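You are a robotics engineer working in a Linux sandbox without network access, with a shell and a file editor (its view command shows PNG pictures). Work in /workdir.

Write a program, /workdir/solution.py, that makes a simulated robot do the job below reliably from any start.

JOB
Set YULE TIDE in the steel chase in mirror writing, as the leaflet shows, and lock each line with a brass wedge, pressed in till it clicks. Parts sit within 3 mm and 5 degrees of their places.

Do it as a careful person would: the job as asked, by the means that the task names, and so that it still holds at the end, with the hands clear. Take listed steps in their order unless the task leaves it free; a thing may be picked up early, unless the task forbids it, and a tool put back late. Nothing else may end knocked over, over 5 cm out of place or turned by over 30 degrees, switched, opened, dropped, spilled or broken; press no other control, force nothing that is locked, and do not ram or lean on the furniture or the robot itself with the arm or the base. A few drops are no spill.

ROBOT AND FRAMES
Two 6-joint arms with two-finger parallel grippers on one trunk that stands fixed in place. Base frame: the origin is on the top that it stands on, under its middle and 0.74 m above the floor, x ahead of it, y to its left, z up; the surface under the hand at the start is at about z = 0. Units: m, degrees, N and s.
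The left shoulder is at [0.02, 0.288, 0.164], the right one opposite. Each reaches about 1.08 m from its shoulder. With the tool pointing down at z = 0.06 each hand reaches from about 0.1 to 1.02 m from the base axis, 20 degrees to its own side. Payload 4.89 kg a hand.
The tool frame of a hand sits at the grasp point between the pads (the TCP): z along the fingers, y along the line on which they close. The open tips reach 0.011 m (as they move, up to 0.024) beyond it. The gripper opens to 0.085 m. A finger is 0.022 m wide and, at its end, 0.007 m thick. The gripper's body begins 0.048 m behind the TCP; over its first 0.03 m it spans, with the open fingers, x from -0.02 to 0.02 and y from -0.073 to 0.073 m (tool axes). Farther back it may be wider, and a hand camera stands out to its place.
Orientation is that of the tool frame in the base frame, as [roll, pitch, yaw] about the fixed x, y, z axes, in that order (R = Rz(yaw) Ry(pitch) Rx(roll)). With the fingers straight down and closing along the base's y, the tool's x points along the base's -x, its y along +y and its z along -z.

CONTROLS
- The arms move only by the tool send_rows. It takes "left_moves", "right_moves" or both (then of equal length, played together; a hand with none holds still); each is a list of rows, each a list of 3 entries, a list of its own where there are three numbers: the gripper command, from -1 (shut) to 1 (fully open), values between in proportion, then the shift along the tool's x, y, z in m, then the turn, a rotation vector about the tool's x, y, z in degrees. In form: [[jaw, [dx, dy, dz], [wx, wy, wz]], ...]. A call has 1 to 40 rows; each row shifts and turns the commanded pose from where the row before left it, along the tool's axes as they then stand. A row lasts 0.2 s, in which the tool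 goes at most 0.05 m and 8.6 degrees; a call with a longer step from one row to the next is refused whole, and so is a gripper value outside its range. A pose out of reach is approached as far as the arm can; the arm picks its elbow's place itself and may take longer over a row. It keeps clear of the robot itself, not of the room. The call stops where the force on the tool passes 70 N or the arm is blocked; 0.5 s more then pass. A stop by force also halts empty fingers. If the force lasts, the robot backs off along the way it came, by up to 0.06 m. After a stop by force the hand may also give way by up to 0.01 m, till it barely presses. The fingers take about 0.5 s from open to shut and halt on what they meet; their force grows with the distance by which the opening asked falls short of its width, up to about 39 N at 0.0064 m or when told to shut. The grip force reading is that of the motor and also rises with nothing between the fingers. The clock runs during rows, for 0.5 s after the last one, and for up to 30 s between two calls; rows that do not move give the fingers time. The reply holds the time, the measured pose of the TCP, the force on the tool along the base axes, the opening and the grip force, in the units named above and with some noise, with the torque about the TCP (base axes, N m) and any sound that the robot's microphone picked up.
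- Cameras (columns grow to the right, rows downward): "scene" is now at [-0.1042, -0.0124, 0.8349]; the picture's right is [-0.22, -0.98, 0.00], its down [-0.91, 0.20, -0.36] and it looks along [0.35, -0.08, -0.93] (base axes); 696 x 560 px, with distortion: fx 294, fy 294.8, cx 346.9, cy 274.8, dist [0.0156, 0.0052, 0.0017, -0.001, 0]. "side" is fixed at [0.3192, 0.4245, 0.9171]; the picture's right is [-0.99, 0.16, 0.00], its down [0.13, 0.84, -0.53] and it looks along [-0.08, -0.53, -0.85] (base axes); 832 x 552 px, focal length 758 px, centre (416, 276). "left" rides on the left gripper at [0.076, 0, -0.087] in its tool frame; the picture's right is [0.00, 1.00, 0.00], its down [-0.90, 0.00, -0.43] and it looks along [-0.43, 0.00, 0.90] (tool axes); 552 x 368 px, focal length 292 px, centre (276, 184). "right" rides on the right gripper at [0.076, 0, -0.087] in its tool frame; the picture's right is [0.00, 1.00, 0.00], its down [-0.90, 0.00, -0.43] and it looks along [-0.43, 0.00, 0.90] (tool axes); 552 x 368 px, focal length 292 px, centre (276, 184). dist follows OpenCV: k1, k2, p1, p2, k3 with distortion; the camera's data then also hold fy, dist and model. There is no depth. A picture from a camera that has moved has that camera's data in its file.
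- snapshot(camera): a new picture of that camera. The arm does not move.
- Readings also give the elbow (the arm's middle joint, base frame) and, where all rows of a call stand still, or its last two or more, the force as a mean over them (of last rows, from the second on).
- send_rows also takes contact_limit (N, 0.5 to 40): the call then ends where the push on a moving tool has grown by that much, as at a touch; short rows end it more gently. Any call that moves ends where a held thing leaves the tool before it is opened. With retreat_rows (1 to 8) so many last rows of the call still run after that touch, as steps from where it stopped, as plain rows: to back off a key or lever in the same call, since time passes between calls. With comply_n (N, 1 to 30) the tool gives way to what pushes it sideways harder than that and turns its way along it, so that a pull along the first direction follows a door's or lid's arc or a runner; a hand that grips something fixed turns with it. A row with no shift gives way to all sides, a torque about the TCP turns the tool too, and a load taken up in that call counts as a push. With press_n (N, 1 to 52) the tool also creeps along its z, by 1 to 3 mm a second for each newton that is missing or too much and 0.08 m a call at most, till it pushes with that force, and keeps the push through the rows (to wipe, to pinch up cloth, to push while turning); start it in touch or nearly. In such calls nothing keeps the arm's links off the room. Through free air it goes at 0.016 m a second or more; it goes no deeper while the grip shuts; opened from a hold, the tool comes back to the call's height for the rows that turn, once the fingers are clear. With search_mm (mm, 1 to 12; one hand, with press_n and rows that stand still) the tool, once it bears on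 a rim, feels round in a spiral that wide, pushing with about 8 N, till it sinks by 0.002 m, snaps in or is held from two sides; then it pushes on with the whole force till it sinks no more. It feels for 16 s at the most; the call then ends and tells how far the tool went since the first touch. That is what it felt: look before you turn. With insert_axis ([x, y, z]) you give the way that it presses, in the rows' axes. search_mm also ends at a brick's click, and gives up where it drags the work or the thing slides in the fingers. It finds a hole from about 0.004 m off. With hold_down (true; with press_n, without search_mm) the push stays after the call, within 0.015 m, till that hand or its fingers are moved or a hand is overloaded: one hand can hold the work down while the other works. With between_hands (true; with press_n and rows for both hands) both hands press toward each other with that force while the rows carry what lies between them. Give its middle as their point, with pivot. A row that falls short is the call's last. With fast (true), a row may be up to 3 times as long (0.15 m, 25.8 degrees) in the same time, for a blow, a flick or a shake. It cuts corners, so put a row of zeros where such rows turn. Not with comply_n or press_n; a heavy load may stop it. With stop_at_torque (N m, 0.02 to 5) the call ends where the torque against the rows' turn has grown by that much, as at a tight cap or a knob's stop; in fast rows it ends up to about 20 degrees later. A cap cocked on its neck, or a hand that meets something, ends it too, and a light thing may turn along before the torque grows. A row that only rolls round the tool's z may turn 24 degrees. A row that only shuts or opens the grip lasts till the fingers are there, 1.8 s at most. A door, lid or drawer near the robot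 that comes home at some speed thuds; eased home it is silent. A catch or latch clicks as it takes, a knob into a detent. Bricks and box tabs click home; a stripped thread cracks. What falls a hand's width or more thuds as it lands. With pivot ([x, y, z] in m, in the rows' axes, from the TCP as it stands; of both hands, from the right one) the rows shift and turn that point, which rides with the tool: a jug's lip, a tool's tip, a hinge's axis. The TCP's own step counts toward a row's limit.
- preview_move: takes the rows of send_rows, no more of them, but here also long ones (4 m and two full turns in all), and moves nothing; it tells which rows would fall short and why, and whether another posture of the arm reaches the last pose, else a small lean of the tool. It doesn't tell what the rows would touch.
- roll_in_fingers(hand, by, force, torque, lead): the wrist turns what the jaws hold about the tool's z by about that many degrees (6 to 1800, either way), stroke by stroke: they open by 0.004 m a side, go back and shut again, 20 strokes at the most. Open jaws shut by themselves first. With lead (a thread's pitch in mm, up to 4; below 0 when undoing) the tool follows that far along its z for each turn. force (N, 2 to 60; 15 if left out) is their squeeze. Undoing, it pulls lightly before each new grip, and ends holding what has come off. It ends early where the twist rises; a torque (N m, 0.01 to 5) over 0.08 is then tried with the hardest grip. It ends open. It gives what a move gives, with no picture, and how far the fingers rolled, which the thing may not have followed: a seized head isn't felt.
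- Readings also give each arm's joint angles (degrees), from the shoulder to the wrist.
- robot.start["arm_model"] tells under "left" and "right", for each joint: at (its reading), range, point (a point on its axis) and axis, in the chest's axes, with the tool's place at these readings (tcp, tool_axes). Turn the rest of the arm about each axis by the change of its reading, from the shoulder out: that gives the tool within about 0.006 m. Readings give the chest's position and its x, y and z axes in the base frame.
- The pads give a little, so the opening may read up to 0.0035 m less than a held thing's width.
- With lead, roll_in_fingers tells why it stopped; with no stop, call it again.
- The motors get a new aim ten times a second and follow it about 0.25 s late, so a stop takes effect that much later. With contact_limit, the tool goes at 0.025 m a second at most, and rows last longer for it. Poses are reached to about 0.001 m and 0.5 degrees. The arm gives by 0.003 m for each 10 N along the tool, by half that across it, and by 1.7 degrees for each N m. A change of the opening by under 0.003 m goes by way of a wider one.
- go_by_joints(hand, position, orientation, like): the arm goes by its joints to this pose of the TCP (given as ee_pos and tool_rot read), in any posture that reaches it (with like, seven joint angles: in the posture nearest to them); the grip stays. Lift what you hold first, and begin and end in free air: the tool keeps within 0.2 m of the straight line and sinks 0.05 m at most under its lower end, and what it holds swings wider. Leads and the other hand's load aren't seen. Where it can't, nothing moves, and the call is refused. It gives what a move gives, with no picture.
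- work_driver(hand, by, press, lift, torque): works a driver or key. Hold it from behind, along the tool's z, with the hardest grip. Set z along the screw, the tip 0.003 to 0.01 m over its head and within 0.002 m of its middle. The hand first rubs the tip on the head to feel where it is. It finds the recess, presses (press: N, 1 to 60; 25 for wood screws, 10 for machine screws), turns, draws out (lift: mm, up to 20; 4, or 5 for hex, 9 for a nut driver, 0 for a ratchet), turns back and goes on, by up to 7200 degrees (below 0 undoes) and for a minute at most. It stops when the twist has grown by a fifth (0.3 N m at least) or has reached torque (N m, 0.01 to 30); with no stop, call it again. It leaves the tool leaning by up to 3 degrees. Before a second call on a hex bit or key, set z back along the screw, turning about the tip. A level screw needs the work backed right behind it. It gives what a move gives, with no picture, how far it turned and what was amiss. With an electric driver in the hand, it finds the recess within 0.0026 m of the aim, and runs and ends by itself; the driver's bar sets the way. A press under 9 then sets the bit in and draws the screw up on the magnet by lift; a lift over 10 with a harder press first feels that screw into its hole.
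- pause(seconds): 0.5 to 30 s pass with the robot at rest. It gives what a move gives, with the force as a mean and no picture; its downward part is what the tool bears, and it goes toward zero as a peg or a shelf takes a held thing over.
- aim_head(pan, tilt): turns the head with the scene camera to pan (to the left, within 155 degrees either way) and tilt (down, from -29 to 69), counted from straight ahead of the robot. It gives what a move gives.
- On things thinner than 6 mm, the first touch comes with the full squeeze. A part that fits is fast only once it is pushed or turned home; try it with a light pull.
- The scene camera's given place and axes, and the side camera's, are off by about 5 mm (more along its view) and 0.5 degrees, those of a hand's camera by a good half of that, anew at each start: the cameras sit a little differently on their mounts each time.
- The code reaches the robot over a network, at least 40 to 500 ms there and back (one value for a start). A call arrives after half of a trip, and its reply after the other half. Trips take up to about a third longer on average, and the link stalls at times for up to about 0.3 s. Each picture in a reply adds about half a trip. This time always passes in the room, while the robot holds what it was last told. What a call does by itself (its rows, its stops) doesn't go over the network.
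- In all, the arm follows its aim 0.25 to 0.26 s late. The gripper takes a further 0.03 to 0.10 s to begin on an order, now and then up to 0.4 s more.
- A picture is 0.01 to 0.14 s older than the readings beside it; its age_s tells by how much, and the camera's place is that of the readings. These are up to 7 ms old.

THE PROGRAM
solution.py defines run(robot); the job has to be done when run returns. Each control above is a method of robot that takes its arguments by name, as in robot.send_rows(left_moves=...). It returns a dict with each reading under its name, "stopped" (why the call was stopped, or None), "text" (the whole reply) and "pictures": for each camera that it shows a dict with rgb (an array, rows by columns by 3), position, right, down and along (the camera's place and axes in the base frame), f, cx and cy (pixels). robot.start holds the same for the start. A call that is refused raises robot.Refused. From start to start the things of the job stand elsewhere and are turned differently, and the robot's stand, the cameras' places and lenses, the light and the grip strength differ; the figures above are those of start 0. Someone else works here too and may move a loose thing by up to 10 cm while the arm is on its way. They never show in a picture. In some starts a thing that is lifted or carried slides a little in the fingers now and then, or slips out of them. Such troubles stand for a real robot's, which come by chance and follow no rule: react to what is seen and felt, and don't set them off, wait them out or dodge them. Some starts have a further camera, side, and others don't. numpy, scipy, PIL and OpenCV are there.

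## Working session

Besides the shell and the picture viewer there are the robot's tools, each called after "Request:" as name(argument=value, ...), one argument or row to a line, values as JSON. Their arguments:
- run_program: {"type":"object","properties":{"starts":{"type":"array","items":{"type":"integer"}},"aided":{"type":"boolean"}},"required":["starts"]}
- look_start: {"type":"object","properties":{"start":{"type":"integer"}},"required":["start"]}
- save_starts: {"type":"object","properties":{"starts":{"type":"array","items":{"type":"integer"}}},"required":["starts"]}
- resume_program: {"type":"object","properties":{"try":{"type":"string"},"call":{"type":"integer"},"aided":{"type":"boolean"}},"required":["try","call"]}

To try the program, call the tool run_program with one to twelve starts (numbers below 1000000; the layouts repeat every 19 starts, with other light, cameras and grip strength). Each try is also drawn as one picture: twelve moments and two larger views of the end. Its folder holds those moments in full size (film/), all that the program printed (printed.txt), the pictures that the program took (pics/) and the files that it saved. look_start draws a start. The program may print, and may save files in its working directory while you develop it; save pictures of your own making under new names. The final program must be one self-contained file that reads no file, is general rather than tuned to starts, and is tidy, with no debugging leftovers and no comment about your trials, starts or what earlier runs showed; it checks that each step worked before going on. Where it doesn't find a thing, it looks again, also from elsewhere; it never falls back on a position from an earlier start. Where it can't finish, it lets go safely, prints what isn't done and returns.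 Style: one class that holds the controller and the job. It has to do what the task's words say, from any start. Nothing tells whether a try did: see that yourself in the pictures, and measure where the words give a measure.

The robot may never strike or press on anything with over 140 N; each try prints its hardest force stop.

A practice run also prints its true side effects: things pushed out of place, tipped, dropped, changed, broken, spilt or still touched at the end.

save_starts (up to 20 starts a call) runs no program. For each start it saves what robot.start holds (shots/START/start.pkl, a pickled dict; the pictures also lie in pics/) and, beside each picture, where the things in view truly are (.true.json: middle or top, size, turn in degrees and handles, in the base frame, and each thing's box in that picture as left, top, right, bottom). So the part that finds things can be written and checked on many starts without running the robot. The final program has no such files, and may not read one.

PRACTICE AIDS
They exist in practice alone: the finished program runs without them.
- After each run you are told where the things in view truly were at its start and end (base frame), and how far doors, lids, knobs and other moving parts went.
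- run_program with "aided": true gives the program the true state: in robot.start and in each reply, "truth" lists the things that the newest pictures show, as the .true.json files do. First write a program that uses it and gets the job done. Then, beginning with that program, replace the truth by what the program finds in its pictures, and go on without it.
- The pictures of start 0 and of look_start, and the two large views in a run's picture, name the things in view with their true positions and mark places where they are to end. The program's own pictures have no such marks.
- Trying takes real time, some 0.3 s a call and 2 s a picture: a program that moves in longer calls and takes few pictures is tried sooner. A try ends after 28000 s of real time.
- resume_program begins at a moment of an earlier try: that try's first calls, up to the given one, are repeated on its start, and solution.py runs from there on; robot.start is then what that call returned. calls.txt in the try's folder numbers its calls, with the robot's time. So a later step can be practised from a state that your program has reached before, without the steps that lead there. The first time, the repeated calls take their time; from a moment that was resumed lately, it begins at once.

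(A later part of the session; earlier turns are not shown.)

```bash
cd /workdir/dev; cat parts/60_controller.py
```

```text
# ---------------------------------------------------------------- the controller and the job

PARK_HEIGHT = 0.31
# Places for the hand cameras, from the chase; y counts toward each hand's own side.
# Each row: where it is, the spot that it looks at, and the way that the hand faces.
HIGH_LOOKS = [((0.24, 0.14, 0.41), (0.24, 0.14, 0), 0), ((0.2, 0.42, 0.41), (0.2, 0.42, 0), 0)]
SLANT_LOOKS = [((0.33, 0.1, 0.39), (0.12, 0.1, 0), 180), ((0.33, 0.47, 0.37), (0.03, 0.38, 0), 195),
               ((0.13, 0.54, 0.37), (0.13, 0.24, 0), -90), ((-0.02, 0.36, 0.37), (0.28, 0.42, 0), 10)]
LOW_LOOKS = [((x, y, 0.29), (x, y, 0), 0) for x, y in ((0.1, 0.26), (-0.11, 0.28), (-0.15, 0.09), (0.12, 0.09))]
CHASE_EYES = {-90: (0, 0, 0.21), 0: (-0.11, 0, 0.19), 90: (0, -0.1, 0.19)}


class Typesetter:
    """Drives the arms through the job, one at a time. A step that fails raises RuntimeError."""

    def __init__(self, robot):
        self.robot, self.reply = robot, robot.start
        self.hand = "left"
        self.aims = {hand: self.tool(hand) for hand in SIDE}
        self.parks = {}
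        self.openings = dict.fromkeys(SIDE, OPEN)
        self.mounts = dict.fromkeys(SIDE, np.eye(4))
        self.gains = {hand: np.ones(3, np.float32) for hand in SIDE}
        self.room, self.chase, self.surveys = UNKNOWN_ROOM, None, 0
        self.slots = [slot for line in LINES for slot in make_slots(*line)]
        self.loose, self.shunned = [], []
        self.held, self.clicked = None, False

    # ------------------------------------------------------------ moving

    def tool(self, hand=None):
        hand = hand or self.hand
        pose = shift(self.reply[f"{hand}_ee_pos"])
        pose[:3, :3] = Rotation.from_euler("xyz", self.reply[f"{hand}_tool_rot"], degrees=True).as_matrix()
        return pose

    def width(self, hand=None):
        return float(np.clip(self.reply[f"{hand or self.hand}_gripper_width"], 0, OPEN))

    def note(self, reply):
        """Takes in new readings, and notices a wedge's click and the loss of a held part."""
        self.reply = reply
        for sound in re.findall(r"\b(?:snap|click|pop)\b", " ".join(re.findall("heard:.*", reply["text"]))):
            self.clicked = sound != "pop"
        if self.held and self.width() < self.held.width - 0.005:
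            name, self.held, self.loose = self.held.name, None, []
            raise RuntimeError(f"the {name} slipped out of the fingers")

    def rows(self, poses):
        steps = inv(np.concatenate([[self.aims[self.hand]], poses[:-1]])) @ poses
        jaw = 2 * self.openings[self.hand] / OPEN - 1
        return {f"{self.hand}_moves": [[jaw, step[:3, 3].tolist(), rotation_of(step).tolist()] for step in steps]}

    def send(self, poses, **options):
        """Moves the tool through the poses; False if the call was stopped."""
        for first in range(0, len(poses), 40):
            batch = poses[first:first + 40]
            self.reply = self.robot.send_rows(**self.rows(batch), **options)
            miss = rotation_of(inv(batch[-1]) @ self.tool())
            self.aims[self.hand] = batch[-1] @ turn(miss, 0.25 if norm(miss) < 1.5 else 1)
            self.aims[self.hand][:3, 3] = self.tool()[:3, 3]
            self.note(self.reply)
            if self.reply["stopped"]:
                return False
        return True

    def stay(self, rows, **options):
        return self.send(np.array([self.aims[self.hand]] * rows), **options)

    def grip(self, opening):
        if opening != self.openings[self.hand]:
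            self.openings[self.hand] = opening
            self.stay(1)

    def move(self, goal):
        return self.send(glide(self.aims[self.hand], goal))

    def feel(self, goal, step=0.002, limit=4):
        """Moves straight and slowly; False if the tool touched something on the way."""
        return self.send(glide(self.aims[self.hand], goal, step), contact_limit=limit)

    def creep(self, goal):
        """Feels its way to goal and takes out what error remains."""
        free = self.feel(goal, 0.005)
        for _ in range(3):
            if free and difference(self.tool(), goal)[0] > 0.0004:
                free = self.send(np.array([goal] * 3), contact_limit=4)
        return free

    def rise(self, height):
        aim = self.aims[self.hand]
        if aim[2, 3] < height - 0.005:
            self.move(shift((height - aim[2, 3]) * Z) @ aim)

    # ------------------------------------------------------------ keeping clear

    def arm_margin(self, hand, tools):
        """By how much the arm is within its reach and off the robot, the walls and tall things."""
        rods, _, slack = arm_shape(hand, tools)
        base, shoulder, upper_arm, elbow, forearm, wrist, neck, _ = rods.values()
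        other = (self.aims if hand == self.hand else self.parks)[OTHER[hand]]
        gripper = hand_balls(OPEN)
        gripper = place_balls(tools, np.vstack([gripper[:-5:3], gripper[-5:]]))
        joints, links = rod_balls([wrist, neck], 3), rod_balls([upper_arm, elbow, forearm], 6)
        whole = np.concatenate([gripper, joints, links], -2)
        return np.min([slack, rod_gap(gripper, [base, shoulder, upper_arm, forearm]) - 0.025,
                       rod_gap(whole, HEAD_POLE) - 0.005,
                       rod_gap(whole, arm_shape(OTHER[hand], other)[0].values()) - 0.03,
                       (wall_distance(self.room, whole) - whole[..., 3]).min(-1),
                       (room_distance(self.room, joints) - joints[..., 3]).min(-1) - 0.015], axis=0)

    def reaching_cost(self, hand, tools):
        return (tightness(self.arm_margin(hand, tools), 0.02) + 0.7 * (hand != self.hand)
                + 5 * np.maximum(-SIDE[hand] * tools[..., 1, 3], 0))

    def headroom(self, tools):
        """How far the hand and its load are from large things and above all small ones."""
        balls = hand_balls(self.width())
        if self.held:
            corners = grid(*[[-1, 0, 1]] * 3) * SHAPES[self.held.name].half
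            balls = np.vstack([balls, place_balls(self.held.pose, np.pad(corners, ((0, 0), (0, 1))))])
        balls = place_balls(tools, balls)
        return (np.minimum(room_distance(self.room, balls), balls[..., 2] - 0.045) - balls[..., 3]).min(-1)

    def space_at(self, points, but=None):
        """Distance of points from everything that stands on the table and the mat."""
        things = [(part.name, part.pose) for part in self.loose if part is not but] + [("chase", self.chase)]
        things += [(slot.name, self.chase @ slot.pose) for slot in self.slots if slot.filled]
        return np.min([box_distance(points, pose, SHAPES[name].half) for name, pose in things]
                      + [room_distance(self.room, points)], axis=0)

    def hand_gap(self, tools, balls, but=None):
        """The least gap between the hand and anything at all."""
        points, mat = place(tools, balls[:, :3]), self.room.mat
        ground = np.minimum(points[..., 2], box_distance(points, mat.pose, mat.half))
        return (np.minimum(ground, self.space_at(points, but)) - balls[:, 3]).min(-1)

    def routes(self, goal):
        """Ways to goal, each as straight legs: direct, over the top, and by the table's middle."""
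        start = self.aims[self.hand]
        top = max(start[2, 3], goal[2, 3])
        heights = sorted({top, max(top, 0.16), max(top, 0.22), max(top, PARK_HEIGHT), max(top, 0.35)})
        for long_way in (False, True):
            yield [glide(start, goal, long_way=long_way)]
        for by_middle, height, long_way in product((False, True), heights, (False, True)):
            up, over = (shift((height - pose[2, 3]) * Z) @ pose for pose in (start, goal))
            across = [glide(up, over, long_way=long_way)]
            if by_middle:
                middle = across[0][len(across[0]) // 2]
                middle = turn(swing(middle[:3, 2], -Z)) @ middle
                middle[:3, 3] = 0.36, middle[1, 3] / 2, height
                across = [glide(up, middle), glide(middle, over)]
            yield [glide(start, up), *across, glide(over, goal)]

    def is_clear(self, poses):
        """Whether a way is safe; it may be as tight as its ends are while it is close to them."""
        margins, gaps = self.arm_margin(self.hand, poses), self.headroom(poses)
        least = np.full(len(poses), 0.015)
        for end in (0, -1):
            close = norm(poses[:, :2, 3] - poses[end, :2, 3], axis=1) < 0.02
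            least[close] = np.minimum(least[close], gaps[end] - 0.003)
        return (margins.min() > min(0, margins[0]) - 0.002 and (gaps >= least).all()
                and np.abs(np.diff(arm_shape(self.hand, poses)[1])).max() < 60)

    def travel(self, goal, *beyond):
        """Takes the hand to goal through free air; False if there is no way, or if the arm could
        not go on from there to the poses beyond."""
        clear = (legs for legs in self.routes(goal) if self.is_clear(np.concatenate([[self.aims[self.hand]], *legs])))
        for legs in islice(clear, 4):
            stride = 1 + sum(map(len, legs)) // 25
            outline = np.array([pose for leg in legs for pose in leg[::-stride][::-1]] + list(beyond))
            if "every row is in reach" not in self.robot.preview_move(**self.rows(outline))["text"]:
                continue
            for leg in legs:
                metres, degrees = difference(leg[-1], self.aims[self.hand])
                if metres > 0.002 or degrees > 1:
                    if not self.send(leg) or difference(self.tool(), leg[-1])[0] > 0.015:
                        raise RuntimeError("the arm was stopped on its way")
            return True
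        return False

    def park(self):
        """Takes the hand high up and as far to its own side as there is room."""
        self.grip(OPEN)
        for y in np.arange(0.45, 0.2, -0.03):
            pose = shift([0.42, SIDE[self.hand] * y, PARK_HEIGHT]) @ pointing_down(0)
            if self.arm_margin(self.hand, pose) > 0.005 and self.travel(pose):
                break
        self.parks[self.hand] = self.aims[self.hand]

    def use(self, hand):
        if hand != self.hand:
            self.park()
            self.hand = hand

    # ------------------------------------------------------------ looking

    def picture(self):
        self.note(self.robot.pause(seconds=0.5))
        hand, gains = self.hand, self.gains[self.hand]
        picture = self.robot.snapshot(camera=hand)["pictures"][hand]
        if (gains == 1).all() and (balanced := white_balance(picture["rgb"])) is not None:
            gains[:] = balanced
        balls = robot_balls({h: self.tool(h) for h in SIDE}, {h: self.width(h) for h in SIDE}, hand)
        return make_view(picture, hand, self.mounts[hand], gains, balls)

    def look(self, target, eye, hands=SIDE, yaw=None):
        """A view of target from about eye, or None if no hand gets there."""
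        options = grid(np.arange(-180, 180, 15), (-25, -10, 5, 20),
                       (-0.04, 0, 0.04, 0.08), (-0.04, 0, 0.04), (0, 0.04))
        cameras = pointing_down(options[:, 0], options[:, 1]) @ CAMERA
        cameras[:, :3, 3] = eye + options[:, 2:]
        right, down, ahead = place(inv(cameras), target[None])[:, 0].T
        off_centre = np.hypot(right / ahead / 2, down / ahead + 0.15)
        tools = cameras[off_centre < 0.22] @ inv(CAMERA)
        costs = (norm(options[:, 2:], axis=1) / 0.03 + 3 * off_centre)[off_centre < 0.22]
        costs += tightness(self.headroom(tools) - 0.012, 0.004)
        ways = []
        for hand in hands:
            wanted = self.aims[hand] if yaw is None else pointing_down(yaw, -25)
            totals = costs + self.reaching_cost(hand, tools) + difference(wanted, tools)[1] / (45 if yaw is not None else 90)
            ways += [(totals[i], hand, tools[i]) for i in np.argsort(totals)[:4] if totals[i] < np.inf]
        for _, hand, tool in sorted(ways, key=lambda way: way[0]):
            self.use(hand)
            self.grip(OPEN)
            if self.travel(tool):
                return self.picture()
        return None

    def sweep(self, middle, looks):
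        """Views from these places about middle, each hand on its own side."""
        views = []
        for hand, (eye, target, yaw) in product((self.hand, OTHER[self.hand]), looks):
            side = np.array([1, SIDE[hand], 1])
            views.append(self.look(middle + side * target, middle + side * eye, [hand], SIDE[hand] * yaw))
        return [view for view in views if view]

    def calibrate(self, views):
        """Finds how the cameras sit on their mounts, and corrects the views by that."""
        middle = self.chase[:3, 3]
        more = [self.look(middle, middle + eye, [hand], yaw)
                for hand, (yaw, eye) in product((self.hand, OTHER[self.hand]), CHASE_EYES.items())]
        views += [view for view in more if view]
        self.chase, self.mounts = calibrate(views, self.chase)
        for view in views:
            view.camera = view.camera @ self.mounts[view.hand]

    def survey(self):
        """Looks over the whole table, from other places each time."""
        aside = turn(Z, 140 * self.surveys)[:3, 0] * (0.04 if self.surveys else 0)
        for x, y in product((0.28, 0.48), (0.12, 0.35)):
            views = self.sweep(aside, [((x, y, 0.41), (x, y, 0), 0)])
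            if found := find_chase(views):
                break
        else:
            raise RuntimeError("the chase is not to be seen")
        if not self.surveys or difference(found.pose, self.chase)[0] > 0.004:
            self.chase = found.pose
        views += self.sweep(self.chase[:3, 3] + aside, HIGH_LOOKS)
        if not self.surveys:
            self.room = map_room(views, self.chase)
        views += self.sweep(self.chase[:3, 3] + aside, SLANT_LOOKS + LOW_LOOKS)
        if not self.surveys:
            self.calibrate(views)
        self.surveys += 1
        self.room = map_room(views, self.chase)
        self.loose = find_parts(views, self.room, self.chase, self.wanted())

    def wanted(self):
        return [slot.name for slot in self.slots if not slot.filled]

    def identify(self, spot, views):
        """The best fit at a spot, and whether it is beyond doubt."""
        in_chase = box_distance(spot * [1, 1, 0], self.chase, SHAPES["chase"].half) < -0.015
        site = (spot, patches(views, spot, 0.05, floor=CHASE_TOP if in_chase else -1),
                supports(spot, self.room.mat, self.chase))
        fits = recognise(*site, [*LETTERS, WEDGE], UPRIGHT)
        if best_of(fits).quality < 0.72 or best_of(fits).name == WEDGE:
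            fits += recognise(*site, sorted(set(self.wanted())), FALLEN)
        best = best_of(fits)
        rivals = [fit for fit in fits if fit.name != best.name or fit.pose[:3, 2] @ best.pose[:3, 2] < 0.7]
        return best, best.quality > 0.62 and all(fit.merit < 0.94 * best.merit for fit in rivals)

    def inspect(self, guess):
        """What lies where a part was last seen, by views from close by; None if nothing does."""
        spot, length = guess.pose[:3, 3], unit(guess.pose[:3, 1] * [1, 1, 0] + 1e-6 * X)
        eyes = [spot + 0.17 * Z]
        for side in (length, np.cross(Z, length)):
            eyes += sorted((spot + 0.11 * way + 0.135 * Z for way in (side, -side)),
                           key=lambda eye: norm(eye - 0.3 * X))
        views, part = [], None
        for eye in eyes:
            hidden = room_distance(self.room, np.linspace(spot, eye, 12)[3:]).min() == 0
            if (not hidden or len(views) < 2) and (view := self.look(spot, eye)):
                views.append(view)
                if len(views) > 1:
                    part, sure = self.identify(spot, views)
                    needed = 2 + (tilt_of(part.pose) > 5) + 2 * (tilt_of(part.pose) > 45)
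                    if part.quality < 0.35 or (sure and len(views) >= needed):
                        break
                    spot = part.pose[:3, 3]
        self.loose = [other for other in self.loose if other is not guess]
        if not part or part.quality < 0.5:
            return None
        self.loose = [part] + [other for other in self.loose if not overlap(other, part)]
        return part

    def find(self, name):
        """A loose part of this name, just seen from close by. A block that has fallen over is
        hard to read, so one that may be it will do until it stands."""
        for again in range(4):
            if again:
                self.survey()
            for guess in sorted(self.loose, key=lambda part: -part.odds.get(name, 0))[:3]:
                if guess.odds.get(name, 0) > 0.75 and (part := self.inspect(guess)):
                    if part.name == name or (tilt_of(part.pose) > 45 and part.odds.get(name, 0) > 0.85):
                        return part
                    part.odds = {part.name: 1}
        raise RuntimeError(f"no {name} is to be seen")

    def follow_chase(self, views):
        """Checks that the chase is where it was, and keeps up with a small shift."""
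        seen = patches(views, self.chase[:3, 3], 0.13, 0.0009)
        fit = refine("chase", self.chase[None], seen, (0.005, 0.005, 0, 0, 0, 3), WIDE_SEARCH)
        if fit.quality < 0.5:
            self.loose = []
            raise RuntimeError("the chase is not where it was")
        metres, degrees = difference(fit.pose, self.chase)
        if metres > 0.002 or degrees > 1:
            self.chase = fit.pose

    def follow_held(self, view):
        """Checks how the part sits between the fingers, and keeps up with any slip."""
        tool = self.tool()
        pose, (x, y, z) = tool @ self.held.pose, tool[:3, :3].T
        seen = patches([view], pose[:3, 3], 0.05, 0.0005)
        still = np.diag([0.0005] * 3 + [0.5] * 3)
        free = np.array([np.r_[0.004 * x, 0 * x], np.r_[0.0005 * y, 0 * y], np.r_[0.003 * z, 0 * z],
                         np.r_[0 * x, 0.5 * x], np.r_[0 * y, 6 * y], np.r_[0 * z, 0.5 * z]])
        pitch, aside = grid([0, -12, 12, -24, 24], [0, -0.005, 0.005]).T
        starts = nudge(np.array([pose] * len(pitch)), np.hstack([np.outer(aside, x), np.outer(pitch, y)]))
        kept = refine(self.held.name, pose[None], seen, still)
        slid = refine(self.held.name, starts, seen, free, WIDE_SEARCH)
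        if slid.quality > max(0.5, kept.quality + 0.1):
            self.held.pose = inv(tool) @ slid.pose

    def is_seated(self, slot, views):
        pose = self.chase @ slot.pose
        fit = refine(slot.name, pose[None], patches(views, pose[:3, 3], 0.04, floor=CHASE_TOP + 0.003), LYING_FLAT)
        metres, degrees = difference(fit.pose, pose)
        return fit.quality > 0.5 and metres < 0.0025 and degrees < 4

    def proofread(self):
        """Checks all that was set; a part that is out of its place counts as loose again."""
        middle, views = self.chase[:3, 3], []
        wrong = [slot for slot in self.slots if slot.filled]
        for side in (SIDE[self.hand] * Y, -X, -SIDE[self.hand] * Y):
            if wrong and (view := self.look(middle, middle + 0.08 * side + 0.18 * Z)):
                views.append(view)
                self.follow_chase(views)
                wrong = [slot for slot in wrong if not self.is_seated(slot, views)]
        for slot in wrong:
            slot.filled = False
            self.loose.insert(0, SimpleNamespace(name=slot.name, pose=self.chase @ slot.pose, odds={slot.name: 1}))

    # ------------------------------------------------------------ handling

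    def rate(self, part, poses, grasps, width, costs, slot=None):
        """The ways in which either hand can make these grasps of the part, with their costs."""
        ways, tools = [], poses @ grasps
        costs = costs + (lean_of(tools) / 60) ** 2
        for tool in self.shunned:
            metres, degrees = difference(tool, tools)
            costs = costs + 15 * ((metres < 0.01) & (degrees < 15))
        stations = [tools, backed_off(tools)] + ([self.chase @ slot.pose @ grasps] if slot else [])
        reaching = {hand: np.max([self.reaching_cost(hand, at) for at in stations], 0)
                    + difference(self.aims[hand], tools)[1] / 360 for hand in SIDE}
        for spare, cost in ((0.014, 0), (0.008, 1)):
            gaps = self.hand_gap(tools, gripping_balls(width, width + spare), part)
            for hand in SIDE:
                totals = costs + cost + tightness(gaps - 0.0015, 0.004) + reaching[hand]
                ways += [SimpleNamespace(cost=totals[i], hand=hand, pose=poses[i], tool=tools[i], slot=slot,
                                         width=width, opening=width + spare)
                         for i in np.argsort(totals)[:4] if totals[i] < np.inf]
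        return ways

    def ways_to_take(self, part, slot=None):
        """Ways to take a part, the best first: to set it at once, or else to lay it down better."""
        half, ways = SHAPES[part.name].half, []
        if slot and slot.name == part.name and tilt_of(part.pose) < 45:
            poses, grasps = map(np.array, zip(*product(part.pose @ likenesses(part.name), setting_grasps(part.name))))
            ways = self.rate(part, poses, grasps, 2 * half[1], 0, slot)
            yield from sorted((way for way in ways if way.cost < 10), key=lambda way: way.cost)
        ways = [way for way in ways if way.cost >= 10]
        for axis, width in enumerate(2 * half):
            grasps, holds = shifting_grasps(part.name, axis)
            costs = 3 * (1 - holds) + resting_costs(part.name, grasps, gripping_balls(width, width + 0.014))
            usable = (holds > 0.35) & (costs < np.inf) & (lean_of(part.pose @ grasps) < MOST_LEAN)
            if usable.any():
                ways += self.rate(part, np.array([part.pose] * usable.sum()), grasps[usable], width, costs[usable])
        yield from sorted(ways, key=lambda way: way.cost)

    def pick_up(self, part, slot):
        """Lifts a part; True if it is held so that it can be set in the slot."""
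        for way in self.ways_to_take(part, slot):
            self.use(way.hand)
            self.grip(way.opening)
            if self.travel(backed_off(way.tool), way.tool):
                break
        else:
            self.loose = self.loose[1:] + [part]
            raise RuntimeError(f"there is no way to take the {part.name}")
        fit = refine(part.name, part.pose[None], patches([self.picture()], part.pose[:3, 3], 0.05), LYING_FLAT)
        metres, degrees = difference(fit.pose, part.pose)
        if fit.quality < 0.42 or metres > 0.004 or degrees > 6:
            raise RuntimeError(f"the {part.name} is not where it was")
        if not (self.creep(0.6 * way.tool + 0.4 * backed_off(way.tool)) and self.feel(way.tool)):
            self.shunned.append(way.tool)
            raise RuntimeError(f"the fingers met something at the {part.name}")
        self.grip(0)
        if abs(self.width() - way.width) > 0.004:
            raise RuntimeError(f"the fingers missed the {part.name}")
        pose = inv(self.tool()) @ way.pose
        axis = pose[:3, np.abs(pose[1, :3]).argmax()]
        pose = nudge(pose, np.r_[-pose[1, 3] * Y, swing(axis, np.sign(axis[1]) * Y)])
        self.held = SimpleNamespace(name=part.name, pose=pose, width=self.width())
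        self.loose = [other for other in self.loose if other is not part]
        self.move(backed_off(way.tool))
        return way.slot is not None

    def release(self):
        opening, self.held = self.held.width + 0.011, None
        self.grip(opening)
        self.move(backed_off(self.aims[self.hand]))

    def ways_to_lay(self):
        """Poses on free spots of the mat in which the held part can be laid, the best first."""
        name, mat, ways = self.held.name, self.room.mat, []
        spots = MAP_POINTS[::6, ::6].reshape(-1, 3) + 0.02 * Z
        space = np.minimum(self.space_at(spots), 0.025 - box_distance(spots, mat.pose, mat.half + Z))
        costs = 3 * tightness(space - 0.03, 0.03) + norm(spots - self.tool()[:3, 3], axis=1)
        index, yaws = grid(np.argsort(costs)[:40], np.arange(0, 360, 30)).T
        balls = gripping_balls(self.held.width, self.held.width + 0.011)
        for steps, attitude in RESTS:
            poses = shift(spots[index]) @ turn(Z, yaws) @ attitude
            poses[:, 2, 3] = MAT_TOP + depth_below(name, attitude)
            tools = poses @ inv(self.held.pose)
            if lean_of(tools[0]) < MOST_LEAN + 10:
                totals = (10 * steps + costs[index] + tightness(self.hand_gap(tools, balls) + 0.002, 0.01)
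                          + np.maximum(*(self.reaching_cost(self.hand, at) for at in (tools, backed_off(tools))))
                          + difference(self.tool(), tools)[1] / 180)
                for yaw in np.unique(yaws):
                    i = np.where(yaws == yaw, totals, np.inf).argmin()
                    part = SimpleNamespace(name=name, pose=poses[i], odds={name: 1})
                    if yaws[i] == yaw and totals[i] < np.inf:
                        ways.append(SimpleNamespace(cost=totals[i], part=part, steps=steps))
        ways.sort(key=lambda way: way.cost)
        for way in ways:
            if way.steps == 1 or any(then.cost < 10 * way.steps for then in self.ways_to_take(way.part)):
                yield way.part
        yield from (way.part for way in ways)

    def put_down(self):
        """Lays the held part on the mat, upright if the grip allows it."""
        self.follow_held(self.picture())
        for part in self.ways_to_lay():
            tool = part.pose @ inv(self.held.pose)
            if self.travel(backed_off(tool), tool):
                break
        else:
            raise RuntimeError(f"there is no way to lay down the {self.held.name}")
        self.follow_held(self.picture())
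        tool = part.pose @ inv(self.held.pose)
        self.loose.insert(0, part)
        if self.feel(shift(0.012 * Z) @ tool, 0.005):
            self.feel(shift(-0.004 * Z) @ tool, 0.001, 3)
        if self.tool()[2, 3] > tool[2, 3] + 0.006:
            part.odds = {}
            raise RuntimeError("something lies on the spot")
        self.release()

    def insert(self, slot):
        """Sets the held part into its pocket, and pushes a block up against the line."""
        def tool_at(height):
            gap = 0.0005 if slot.name == WEDGE else 0.005
            return self.chase @ shift([-gap, 0, height]) @ slot.pose @ inv(self.held.pose)

        def offset():
            return (inv(self.chase @ slot.pose) @ self.tool() @ self.held.pose)[:3, 3]

        if not self.travel(tool_at(HOVER), tool_at(0)):
            raise RuntimeError("there is no way to the chase")
        view = self.picture()
        self.follow_chase([view])
        self.follow_held(view)
        if not (self.creep(tool_at(0.03)) and self.creep(tool_at(0.014))):
            raise RuntimeError(f"something is in the {slot.name}'s way")
        self.clicked = False
        self.feel(tool_at(-0.003))
        if offset()[2] > 0.003:
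            self.stay(3, press_n=8, search_mm=3)
        if offset()[2] > 0.006:
            raise RuntimeError(f"the {slot.name} does not go in")
        if slot.name != WEDGE:
            self.move(shift(0.001 * Z) @ self.aims[self.hand])
            self.feel(shift((0.004 - offset()[0]) * self.chase[:3, 0]) @ self.aims[self.hand], 0.001)
        self.release()
        slot.filled = True

    def lock(self, slot):
        """Presses the wedge home with the shut fingertips, clear of the block beside it."""
        tools = self.chase @ slot.pose @ shift([-0.006, 0, SHAPES[WEDGE].top + tip_reach(0)]) @ pointing_down([0, 180])
        tool = tools[difference(self.tool(), tools)[1].argmin()]
        self.grip(0)
        if self.creep(shift(0.015 * Z) @ tool):
            self.feel(shift(-0.002 * Z) @ tool)
            for force in (15, 30, 45):
                self.stay(3, press_n=force)
                if self.clicked:
                    break
        self.move(backed_off(self.aims[self.hand]))
        slot.filled = self.clicked
        if not self.clicked:
            self.loose.insert(0, SimpleNamespace(name=WEDGE, pose=self.chase @ slot.pose, odds={WEDGE: 1}))
            raise RuntimeError("the wedge did not click")

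    def free_hand(self):
        """Lifts the hand clear and lays down anything that it holds."""
        if not self.held and self.openings[self.hand] == 0:
            self.grip(min(self.width() + 0.011, OPEN))
        self.rise(0.11)
        if self.held:
            self.put_down()

    # ------------------------------------------------------------ the job

    def step(self):
        """Sets the next part, or else lays it where it can be taken better."""
        self.free_hand()
        slot = next(slot for slot in self.slots if not slot.filled)
        if self.pick_up(self.find(slot.name), slot):
            self.insert(slot)
            if slot.name == WEDGE:
                self.lock(slot)
            self.proofread()

    def run(self):
        for hand in SIDE:
            self.hand = hand
            self.rise(PARK_HEIGHT)
        for hand in SIDE:
            self.hand = hand
            self.park()
        setbacks = 0
        for _ in range(50):
            try:
                if self.wanted() and setbacks < 8:
                    self.step()
            except (RuntimeError, self.robot.Refused) as trouble:
                setbacks += 1
                print(f"Setback: {trouble}.")
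        self.free_hand()
        self.park()
        print(f"Not set: {', '.join(self.wanted())}." if self.wanted() else "Both lines are set and locked.")


def run(robot):
    Typesetter(robot).run()
```

```bash
cd /workdir/dev; cat devrun.py lib.py data.py all.sh t15.py t20.py build.sh; cat ../solution.py; ls ../runs
```

```text
"""dev only: runs sol.py with a log of calls and a trace of what it decides"""
import sys,pickle,time,traceback,os,zlib
os.environ.setdefault('OMP_NUM_THREADS','1'); os.environ.setdefault('OPENBLAS_NUM_THREADS','1')
sys.path.insert(0,'/workdir/dev')
import sol
from sol import *
cv2.setNumThreads(1)
np.set_printoptions(suppress=True,precision=4,linewidth=170)
class Logged:
    def __init__(s,robot):
        s._r=robot; s.start=robot.start; s.Refused=robot.Refused; s.n=0; s.truth=None; s.f=open('calls.pkl','wb'); s.put('start',{},{k:v for k,v in robot.start.items() if k!='pictures'})
    def put(s,*a): pickle.dump(a,s.f); s.f.flush()
    def __getattr__(s,n):
        f=getattr(s._r,n)
        def g(**kw):
            r=f(**kw); s.n+=1; s.put(n,kw,r)
            if n=='snapshot' and r.get('truth'): s.truth=r['truth']
            if n=='preview_move' and 'every row' not in r['text']: say('preview:',r['text'][:150])
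            if n=='send_rows':
                if r['stopped'] and 'contact_limit' not in kw: say('stopped:',str(r['stopped'])[:110])
                for l in r['text'].split('\n'):
                    if 'heard' in l or 'leant' in l: say('text:',l[:150])
            return r
        return g
def read_log(p):
    L=[]
    with open(p,'rb') as f:
        while True:
            try: L.append(pickle.load(f))
            except EOFError: return L
class Replay:
    Refused=KeyError
    def __init__(s,p,stop=None): s.L=read_log(p); s.start=s.L[0][2]; s.n=0; s.truth=None; s.stop=stop
    def __getattr__(s,n):
        def g(**kw):
            s.n+=1
            if s.n>=len(s.L) or s.n==s.stop: raise EOFError('end of log')
            m,k,r=s.L[s.n]
            if m!=n: raise EOFError(f'diverged at {s.n}: {m} vs {n}')
            if n=='snapshot' and r.get('truth'): s.truth=r['truth']
            return r
        return g
ROBOT=None; OUT=None
def say(*a): print('[%d]'%ROBOT.n,*a,file=OUT,flush=True)
def name_of(t):
    n=t['name']; return 'wedge' if 'wedge' in n else n.split()[1].upper() if 'block' in n else 'chase' if 'chase' in n else None
def versus(name,pose):
    T=[t for t in ROBOT.truth or [] if name_of(t) not in(None,'chase')]
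    if not T: return ''
    t=min(T,key=lambda t:norm(t['centre']-pose[:3,3])); dy=(np.degrees(np.arctan2(pose[1,0],pose[0,0]))-t['yaw']+90)%180-90
    return '| true %s t%d err %s dyaw %.1f'%(name_of(t),t['tilt'],((pose[:3,3]-t['centre'])*1e3).round(1),dy)
_refine=sol.refine
def traced(name,starts,seen,doubt,*a):
    fit=_refine(name,starts,seen,doubt,*a); who=sys._getframe(1).f_code.co_name
    if who in('pick_up','follow_held','follow_chase','is_seated','confirm'):
        d=inv(starts[0])@fit.pose
        if who!='is_seated' or fit.quality<0.62 or norm(d[:3,3])>0.0013 or norm(rotation_of(d))>2:
            say('   ',who,name,'q%.2f'%fit.quality,'d',(d[:3,3]*1e3).round(1),rotation_of(d).round(1),versus(name,fit.pose) if who=='follow_held' else '')
    return fit
sol.refine=traced
class Dev(Typesetter):
    only_survey=False
    def survey(s):
        t=time.process_time(); super().survey()
        say('SURVEY',s.surveys,'cpu %.0f'%(time.process_time()-t),'chase',s.chase[:2,3],'%.2f'%rotation_of(s.chase)[2],' '.join('%s(%.0f,%.0f t%.0f q%.2f)'%(p.name,*p.pose[:2,3]*1e3,tilt_of(p.pose),p.quality) for p in s.loose))
        if OUT.name=='trace.txt': pickle.dump((s.room,s.loose,s.chase,s.mounts),open('room%d.pkl'%s.surveys,'wb'))
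        if s.only_survey: raise EOFError('survey only')
    def look(s,target,eye,*a):
        v=super().look(target,eye,*a)
        if v is None or norm(v.camera[:3,3]-eye)>0.07: say('    look from',np.round(eye,2),'->',v and v.camera[:3,3].round(2))
        return v
    def identify(s,spot,views):
        p,sure=super().identify(spot,views)
        say('  identify',len(views),p.name,'t%.0f q%.2f'%(tilt_of(p.pose),p.quality),'sure' if sure else 'unsure',p.pose[:3,3].round(3),{k:round(float(v),2) for k,v in p.odds.items() if v>0.8 and k!=p.name},versus(p.name,p.pose))
        return p,sure
    def ways_to_take(s,part,slot=None):
        top=sys._getframe(1).f_code.co_name=='pick_up'
        for way in super().ways_to_take(part,slot):
            G=inv(way.pose)@way.tool
            if top: say('  way %s %s c%.1f %s lean%.0f ax%d sp%.0f'%(part.name,way.hand,way.cost,'SET' if way.slot else 'shift',lean_of(way.tool),np.abs(G[:3,1]).argmax(),(way.opening-way.width)*1e3))
            yield way
    def send(s,poses,**kw):
        ok=super().send(poses,**kw)
        if s.slot is not None and s.held and ('press_n' in kw or kw.get('contact_limit') and (not ok or s.tool()[2,3]<0.055)) or 'press_n' in kw:
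            o=(inv(s.chase@s.slot.pose)@s.tool()@(s.held.pose if s.held else np.eye(4)))
            say('    ','search' if 'search_mm' in kw else 'press' if 'press_n' in kw else 'feel',ok,(o[:3,3]*1e3).round(1),rotation_of(o).round(1) if s.held else '',s.reply[s.hand+'_wrist_force'],str(s.reply['stopped'] or '')[:90] if 'press_n' in kw else '')
        return ok
    slot=None
    def insert(s,slot):
        s.slot=slot; say('INSERT',slot.name,s.hand,'clock %.0f'%s.reply['clock']); super().insert(slot)
    def step(s):
        s.slot=None
        try: super().step()
        except RuntimeError as e: say('SETBACK',e); raise
    def put_down(s):
        super().put_down(); p=s.loose[0]; say('LAID',p.name,p.pose[:3,3].round(3),'t%.0f lean%.0f'%(tilt_of(p.pose),lean_of(s.tool())))
def run(robot,only_survey=False):
    global ROBOT,OUT
    ROBOT=Logged(robot); OUT=open('trace.txt','w'); t=Dev(ROBOT); t.only_survey=only_survey; t0=time.time()
    try: t.run()
    except EOFError: pass
    except Exception: print(traceback.format_exc()[-1200:])
    print('calls',ROBOT.n,'clock',t.reply['clock'],'real %.0f cpu %.0f'%(time.time()-t0,time.process_time()))
def replay(folder,stop=None,cls=Dev,quiet=False):
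    global ROBOT,OUT
    ROBOT=Replay(folder+'/calls.pkl',stop); OUT=open('/dev/null','w') if quiet else sys.stdout; t=cls(ROBOT)
    try: t.run()
    except EOFError as e: print(e)
    return t
import glob,sys,time,pickle
sys.path.insert(0,'/workdir/dev')
import sol
from sol import *
from data import load,RUNS
from geo import save
np.set_printoptions(suppress=True,precision=4,linewidth=170)
def views_of(D,mounts=None):
    G={};V=[]
    for e in D['log']:
        G[e['h']]=G[e['h']] if e['h'] in G else white_balance(e['pic']['rgb'])
        v=make_view(e['pic'],e['h'],mounts[e['h']] if mounts else np.eye(4),G[e['h']],robot_balls(e['tools'],dict.fromkeys(SIDE,OPEN),e['h'])); v.kind=e['kind']; v.tag=e['tag']; v.truth=e['truth']; V.append(v)
    return V
def name_of(t):
    n=t['name']; return 'wedge' if 'wedge' in n else n.split()[1].upper() if 'block' in n else 'chase' if 'chase' in n else None
def draw(name,pose,p,sc=2,col=(255,0,255),im=None):
    if im is None:
        rgb=cv2.warpPerspective(p.view.rgb,p.warp,p.clear.shape,flags=cv2.INTER_CUBIC)
        im=cv2.resize(np.clip(rgb*p.view.gains*(0.6+0.4*p.clear[...,None]),0,255).astype(np.uint8),None,fx=sc,fy=sc,interpolation=cv2.INTER_CUBIC)
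    if name is None: return im
    E=SHAPES[name].edges; L=inv(p.camera)@pose; eye=inv(L)[:3,3]
    for e in E:
        l,r=(eye-e[:3])@e[6:9]>0,(eye-e[:3])@e[9:12]>0
        if (l!=r or (l and e[13])) and place(pose,e[None,:3])[0,2]>p.floor:
            q=place(L,np.array([e[:3]-e[3:6]/4,e[:3]+e[3:6]/4])); q=(q[:,:2]/q[:,2:]*p.focal+len(p.clear)/2+0.5)*sc-0.5
            cv2.line(im,*[tuple(int(a) for a in w*16) for w in q],col,1,cv2.LINE_AA,4)
    return im
ALL=[n for l in LINES for n in l[2]]
import pickle,glob,numpy as np,os
from scipy.spatial.transform import Rotation
RUNS={int(p.split('start')[-1].split('/')[0]):p for p in sorted(glob.glob('/workdir/runs/0[01][019]_start*/log.pkl')) if p.split('/')[3][:3] in('009','010','011')}
def tool(r,h):
    T=np.eye(4);T[:3,3]=r[h+'_ee_pos'];T[:3,:3]=Rotation.from_euler('xyz',r[h+'_tool_rot'],degrees=True).as_matrix();return T
def load(s):
    D=pickle.load(open(RUNS[s],'rb'))
    if 'c' not in D: D['c']=np.array([0.27,-0.045,0])
    f=RUNS[s].replace('log.pkl','calls.pkl')
    if os.path.exists(f):
        i=0
        for n,kw,r in pickle.load(open(f,'rb')):
            if 'left_ee_pos' in r: last=r
            if n=='snapshot': D['log'][i]['tools']={h:tool(last,h) for h in('left','right')}; i+=1
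    else:
        for e in D['log']: e['tools']={e['h']:e['pose']}
    for e in D['log']: e['kind']=e['tag'] if isinstance(e['tag'],str) else e['tag'][0]
    return D
#!/bin/bash
# usage: all.sh script.py starts...
f=$1; shift; A=(); B=(); i=0
for s in "$@"; do if ((i++%2)); then B+=($s); else A+=($s); fi; done
export OMP_NUM_THREADS=1 OPENBLAS_NUM_THREADS=1 OPENCV_FOR_THREADS_NUM=1
python $f "${A[@]}" > ../tmp/o1.txt 2>&1 & python $f "${B[@]}" > ../tmp/o2.txt 2>&1; wait; cat ../tmp/o1.txt ../tmp/o2.txt
from lib import *
CAL=pickle.load(open('../tmp/cal.pkl','rb'))
for s in map(int,sys.argv[1:]):
    D=load(s); V=[v for v in views_of(D,CAL[s][1]) if v.kind!='close']; t0=time.time()
    R=map_room(V,CAL[s][0]); parts=find_parts(V,R,CAL[s][0],ALL)
    pickle.dump((R,parts),open(f'../tmp/room{s}.pkl','wb'))
    T=[t for t in D['things'] if name_of(t) not in(None,'chase')]; P=np.array([t['centre'] for t in T]); hit=set()
    print('==',s,'%.0f s'%(time.time()-t0),len(parts),'limits',(R.low-D['c'][:2]).round(2),(R.high-D['c'][:2]).round(2))
    for f in parts:
        d=np.linalg.norm(P-f.pose[:3,3],axis=1); i=d.argmin(); t=T[i]
        dy=(np.degrees(np.arctan2(f.pose[1,0],f.pose[0,0]))-t['yaw']+180)%360-180
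        if f.name in('I',WEDGE): dy=(dy+90)%180-90
        if d[i]<0.015: hit.add(i)
        good=d[i]<0.004 and f.name==name_of(t) and abs(tilt_of(f.pose)-t['tilt'])<5 and (abs(dy)<3 or t['tilt']>5)
        if not good:
            if d[i]<0.015: print('  BAD',name_of(t),t['tilt'],'->',f.name,'%.0f d%.1f dy%.1f q%.2f m%.0f odds %.2f'%(tilt_of(f.pose),d[i]*1e3,dy,f.quality,f.merit*1e3,f.odds.get(name_of(t),0)))
            else: print('  false',f.name,f.pose[:3,3].round(3),'%.0f q%.2f m%.0f'%(tilt_of(f.pose),f.quality,f.merit*1e3))
    for i,t in enumerate(T):
        if i not in hit: print('  MISSED',name_of(t),t['tilt'],t['centre'])
# offline planner test with a perfect fake robot
from lib import *
CAL=pickle.load(open('../tmp/cal.pkl','rb'))
class Fake:
    Refused=KeyError
    def __init__(s):
        s.T={h:shift([0.5,0.25*SIDE[h],0.31])@pointing_down(0) for h in SIDE}; s.w=dict.fromkeys(SIDE,OPEN); s.start=s.read(); s.n=0; s.rows=0; s.hold=0
    def read(s):
        r=dict(text='',stopped=None)
        for h,T in s.T.items(): r[h+'_ee_pos']=T[:3,3].copy(); r[h+'_tool_rot']=Rotation.from_matrix(T[:3,:3]).as_euler('xyz',degrees=True); r[h+'_gripper_width']=s.w[h]
        return r
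    def send_rows(s,**kw):
        s.n+=1
        for h in SIDE:
            for j,d,w in kw.get(h+'_moves',[]):
                assert norm(d)<=0.05 and norm(w)<=8.6
                s.T[h]=s.T[h]@shift(d)@turn(w); s.w[h]=max((j+1)/2*OPEN,s.hold); s.rows+=1
        return s.read()
    def preview_move(s,**kw): return dict(text='every row is in reach')
    def pause(s,**kw): return s.read()
def desc(t,way,part):
    G=inv(way.pose)@way.tool
    return '%s c%.1f %s lean%.0f ax%d sp%.0f'%(way.hand[0],way.cost,'SET' if way.slot else 'shift',lean_of(way.tool),np.abs(G[:3,1]).argmax(),(way.opening-way.width)*1e3)
for s in map(int,sys.argv[1:]):
    R,parts=pickle.load(open(f'../tmp/room{s}.pkl','rb')); f=Fake(); t=Typesetter(f); t.room=R; t.chase=CAL[s][0]; t.picture=lambda:True; t.follow_held=lambda v:None
    t.loose=[p for p in parts if p.quality>0.5 or tilt_of(p.pose)<5]
    for h in SIDE: t.hand=h; t.park()
    out=[]; t0=time.time()
    for slot in t.slots:
        for n in range(4):
            c=sorted(t.loose,key=lambda p:-p.odds.get(slot.name,0))
            part=c[0]
            if part.odds.get(slot.name,0)<0.75: out.append(slot.name+' MISSING'); break
            part.name=slot.name
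            if tilt_of(part.pose)>135: part.pose=part.pose@turn(Y,180 if slot.name=='I' else 90)
            spot=part.pose[:3,3]
            lk=t.look(spot,spot+0.17*Z); off=norm((t.tool()@CAMERA)[:3,3]-spot-0.17*Z)
            if not lk or off>0.06: out.append('%s look %s %.2f'%(slot.name,lk,off))
            k=0
            for way in t.ways_to_take(part,slot):
                t.use(way.hand); t.grip(way.opening)
                if t.travel(backed_off(way.tool)): break
                k+=1
            else: out.append('%s NO WAY (%d) at %s tilt %.0f'%(slot.name,k,spot.round(3),tilt_of(part.pose))); break
            if k or way.cost>3: out.append('%s%s t%.0f k%d %s'%(slot.name,(spot[:2]*1e3).round(),tilt_of(part.pose),k,desc(t,way,part)))
            t.move(way.tool); f.hold=way.width; t.grip(0); t.held=SimpleNamespace(name=part.name,pose=inv(t.tool())@way.pose,width=way.width); t.loose=[p for p in t.loose if p is not part]; t.move(backed_off(way.tool))
            if way.slot:
                g=t.chase@slot.pose@inv(t.held.pose)
                if not t.travel(shift(HOVER*Z)@g): out.append(slot.name+' NO ROUTE')
                f.hold=0; t.held=None; t.grip(0.05); slot.filled=True; break
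            try: t.put_down(); out.append('   laid %s t%.0f lean %.0f'%((t.loose[0].pose[:2,3]*1e3).round(),tilt_of(t.loose[0].pose),lean_of(t.tool())))
            except RuntimeError as e: out.append(str(e)); t.held=None; break
            f.hold=0
    print('==',s,'calls',f.n,'rows',f.rows,'%.0f s'%(time.time()-t0)); print('\n'.join('   '+o for o in out))
#!/bin/bash
cd /workdir/dev; cat parts/[0-9]*.py > sol.py; python -m py_compile sol.py && wc -l sol.py
import sys
sys.path.insert(0,'/workdir/dev')
import devrun
def run(robot): devrun.run(robot)
002_start0
003_start0
004_start0
005_start0
006_start14
007_start14
008_start14
009_start0
009_start4
010_start1
010_start2
010_start3
010_start4
010_start5
010_start6
010_start7
010_start8
010_start9
011_start10
011_start11
011_start12
011_start13
011_start14
011_start15
011_start16
011_start17
011_start18
011_start20
011_start25
011_start27
012_start14
012_start20
013_start14
```

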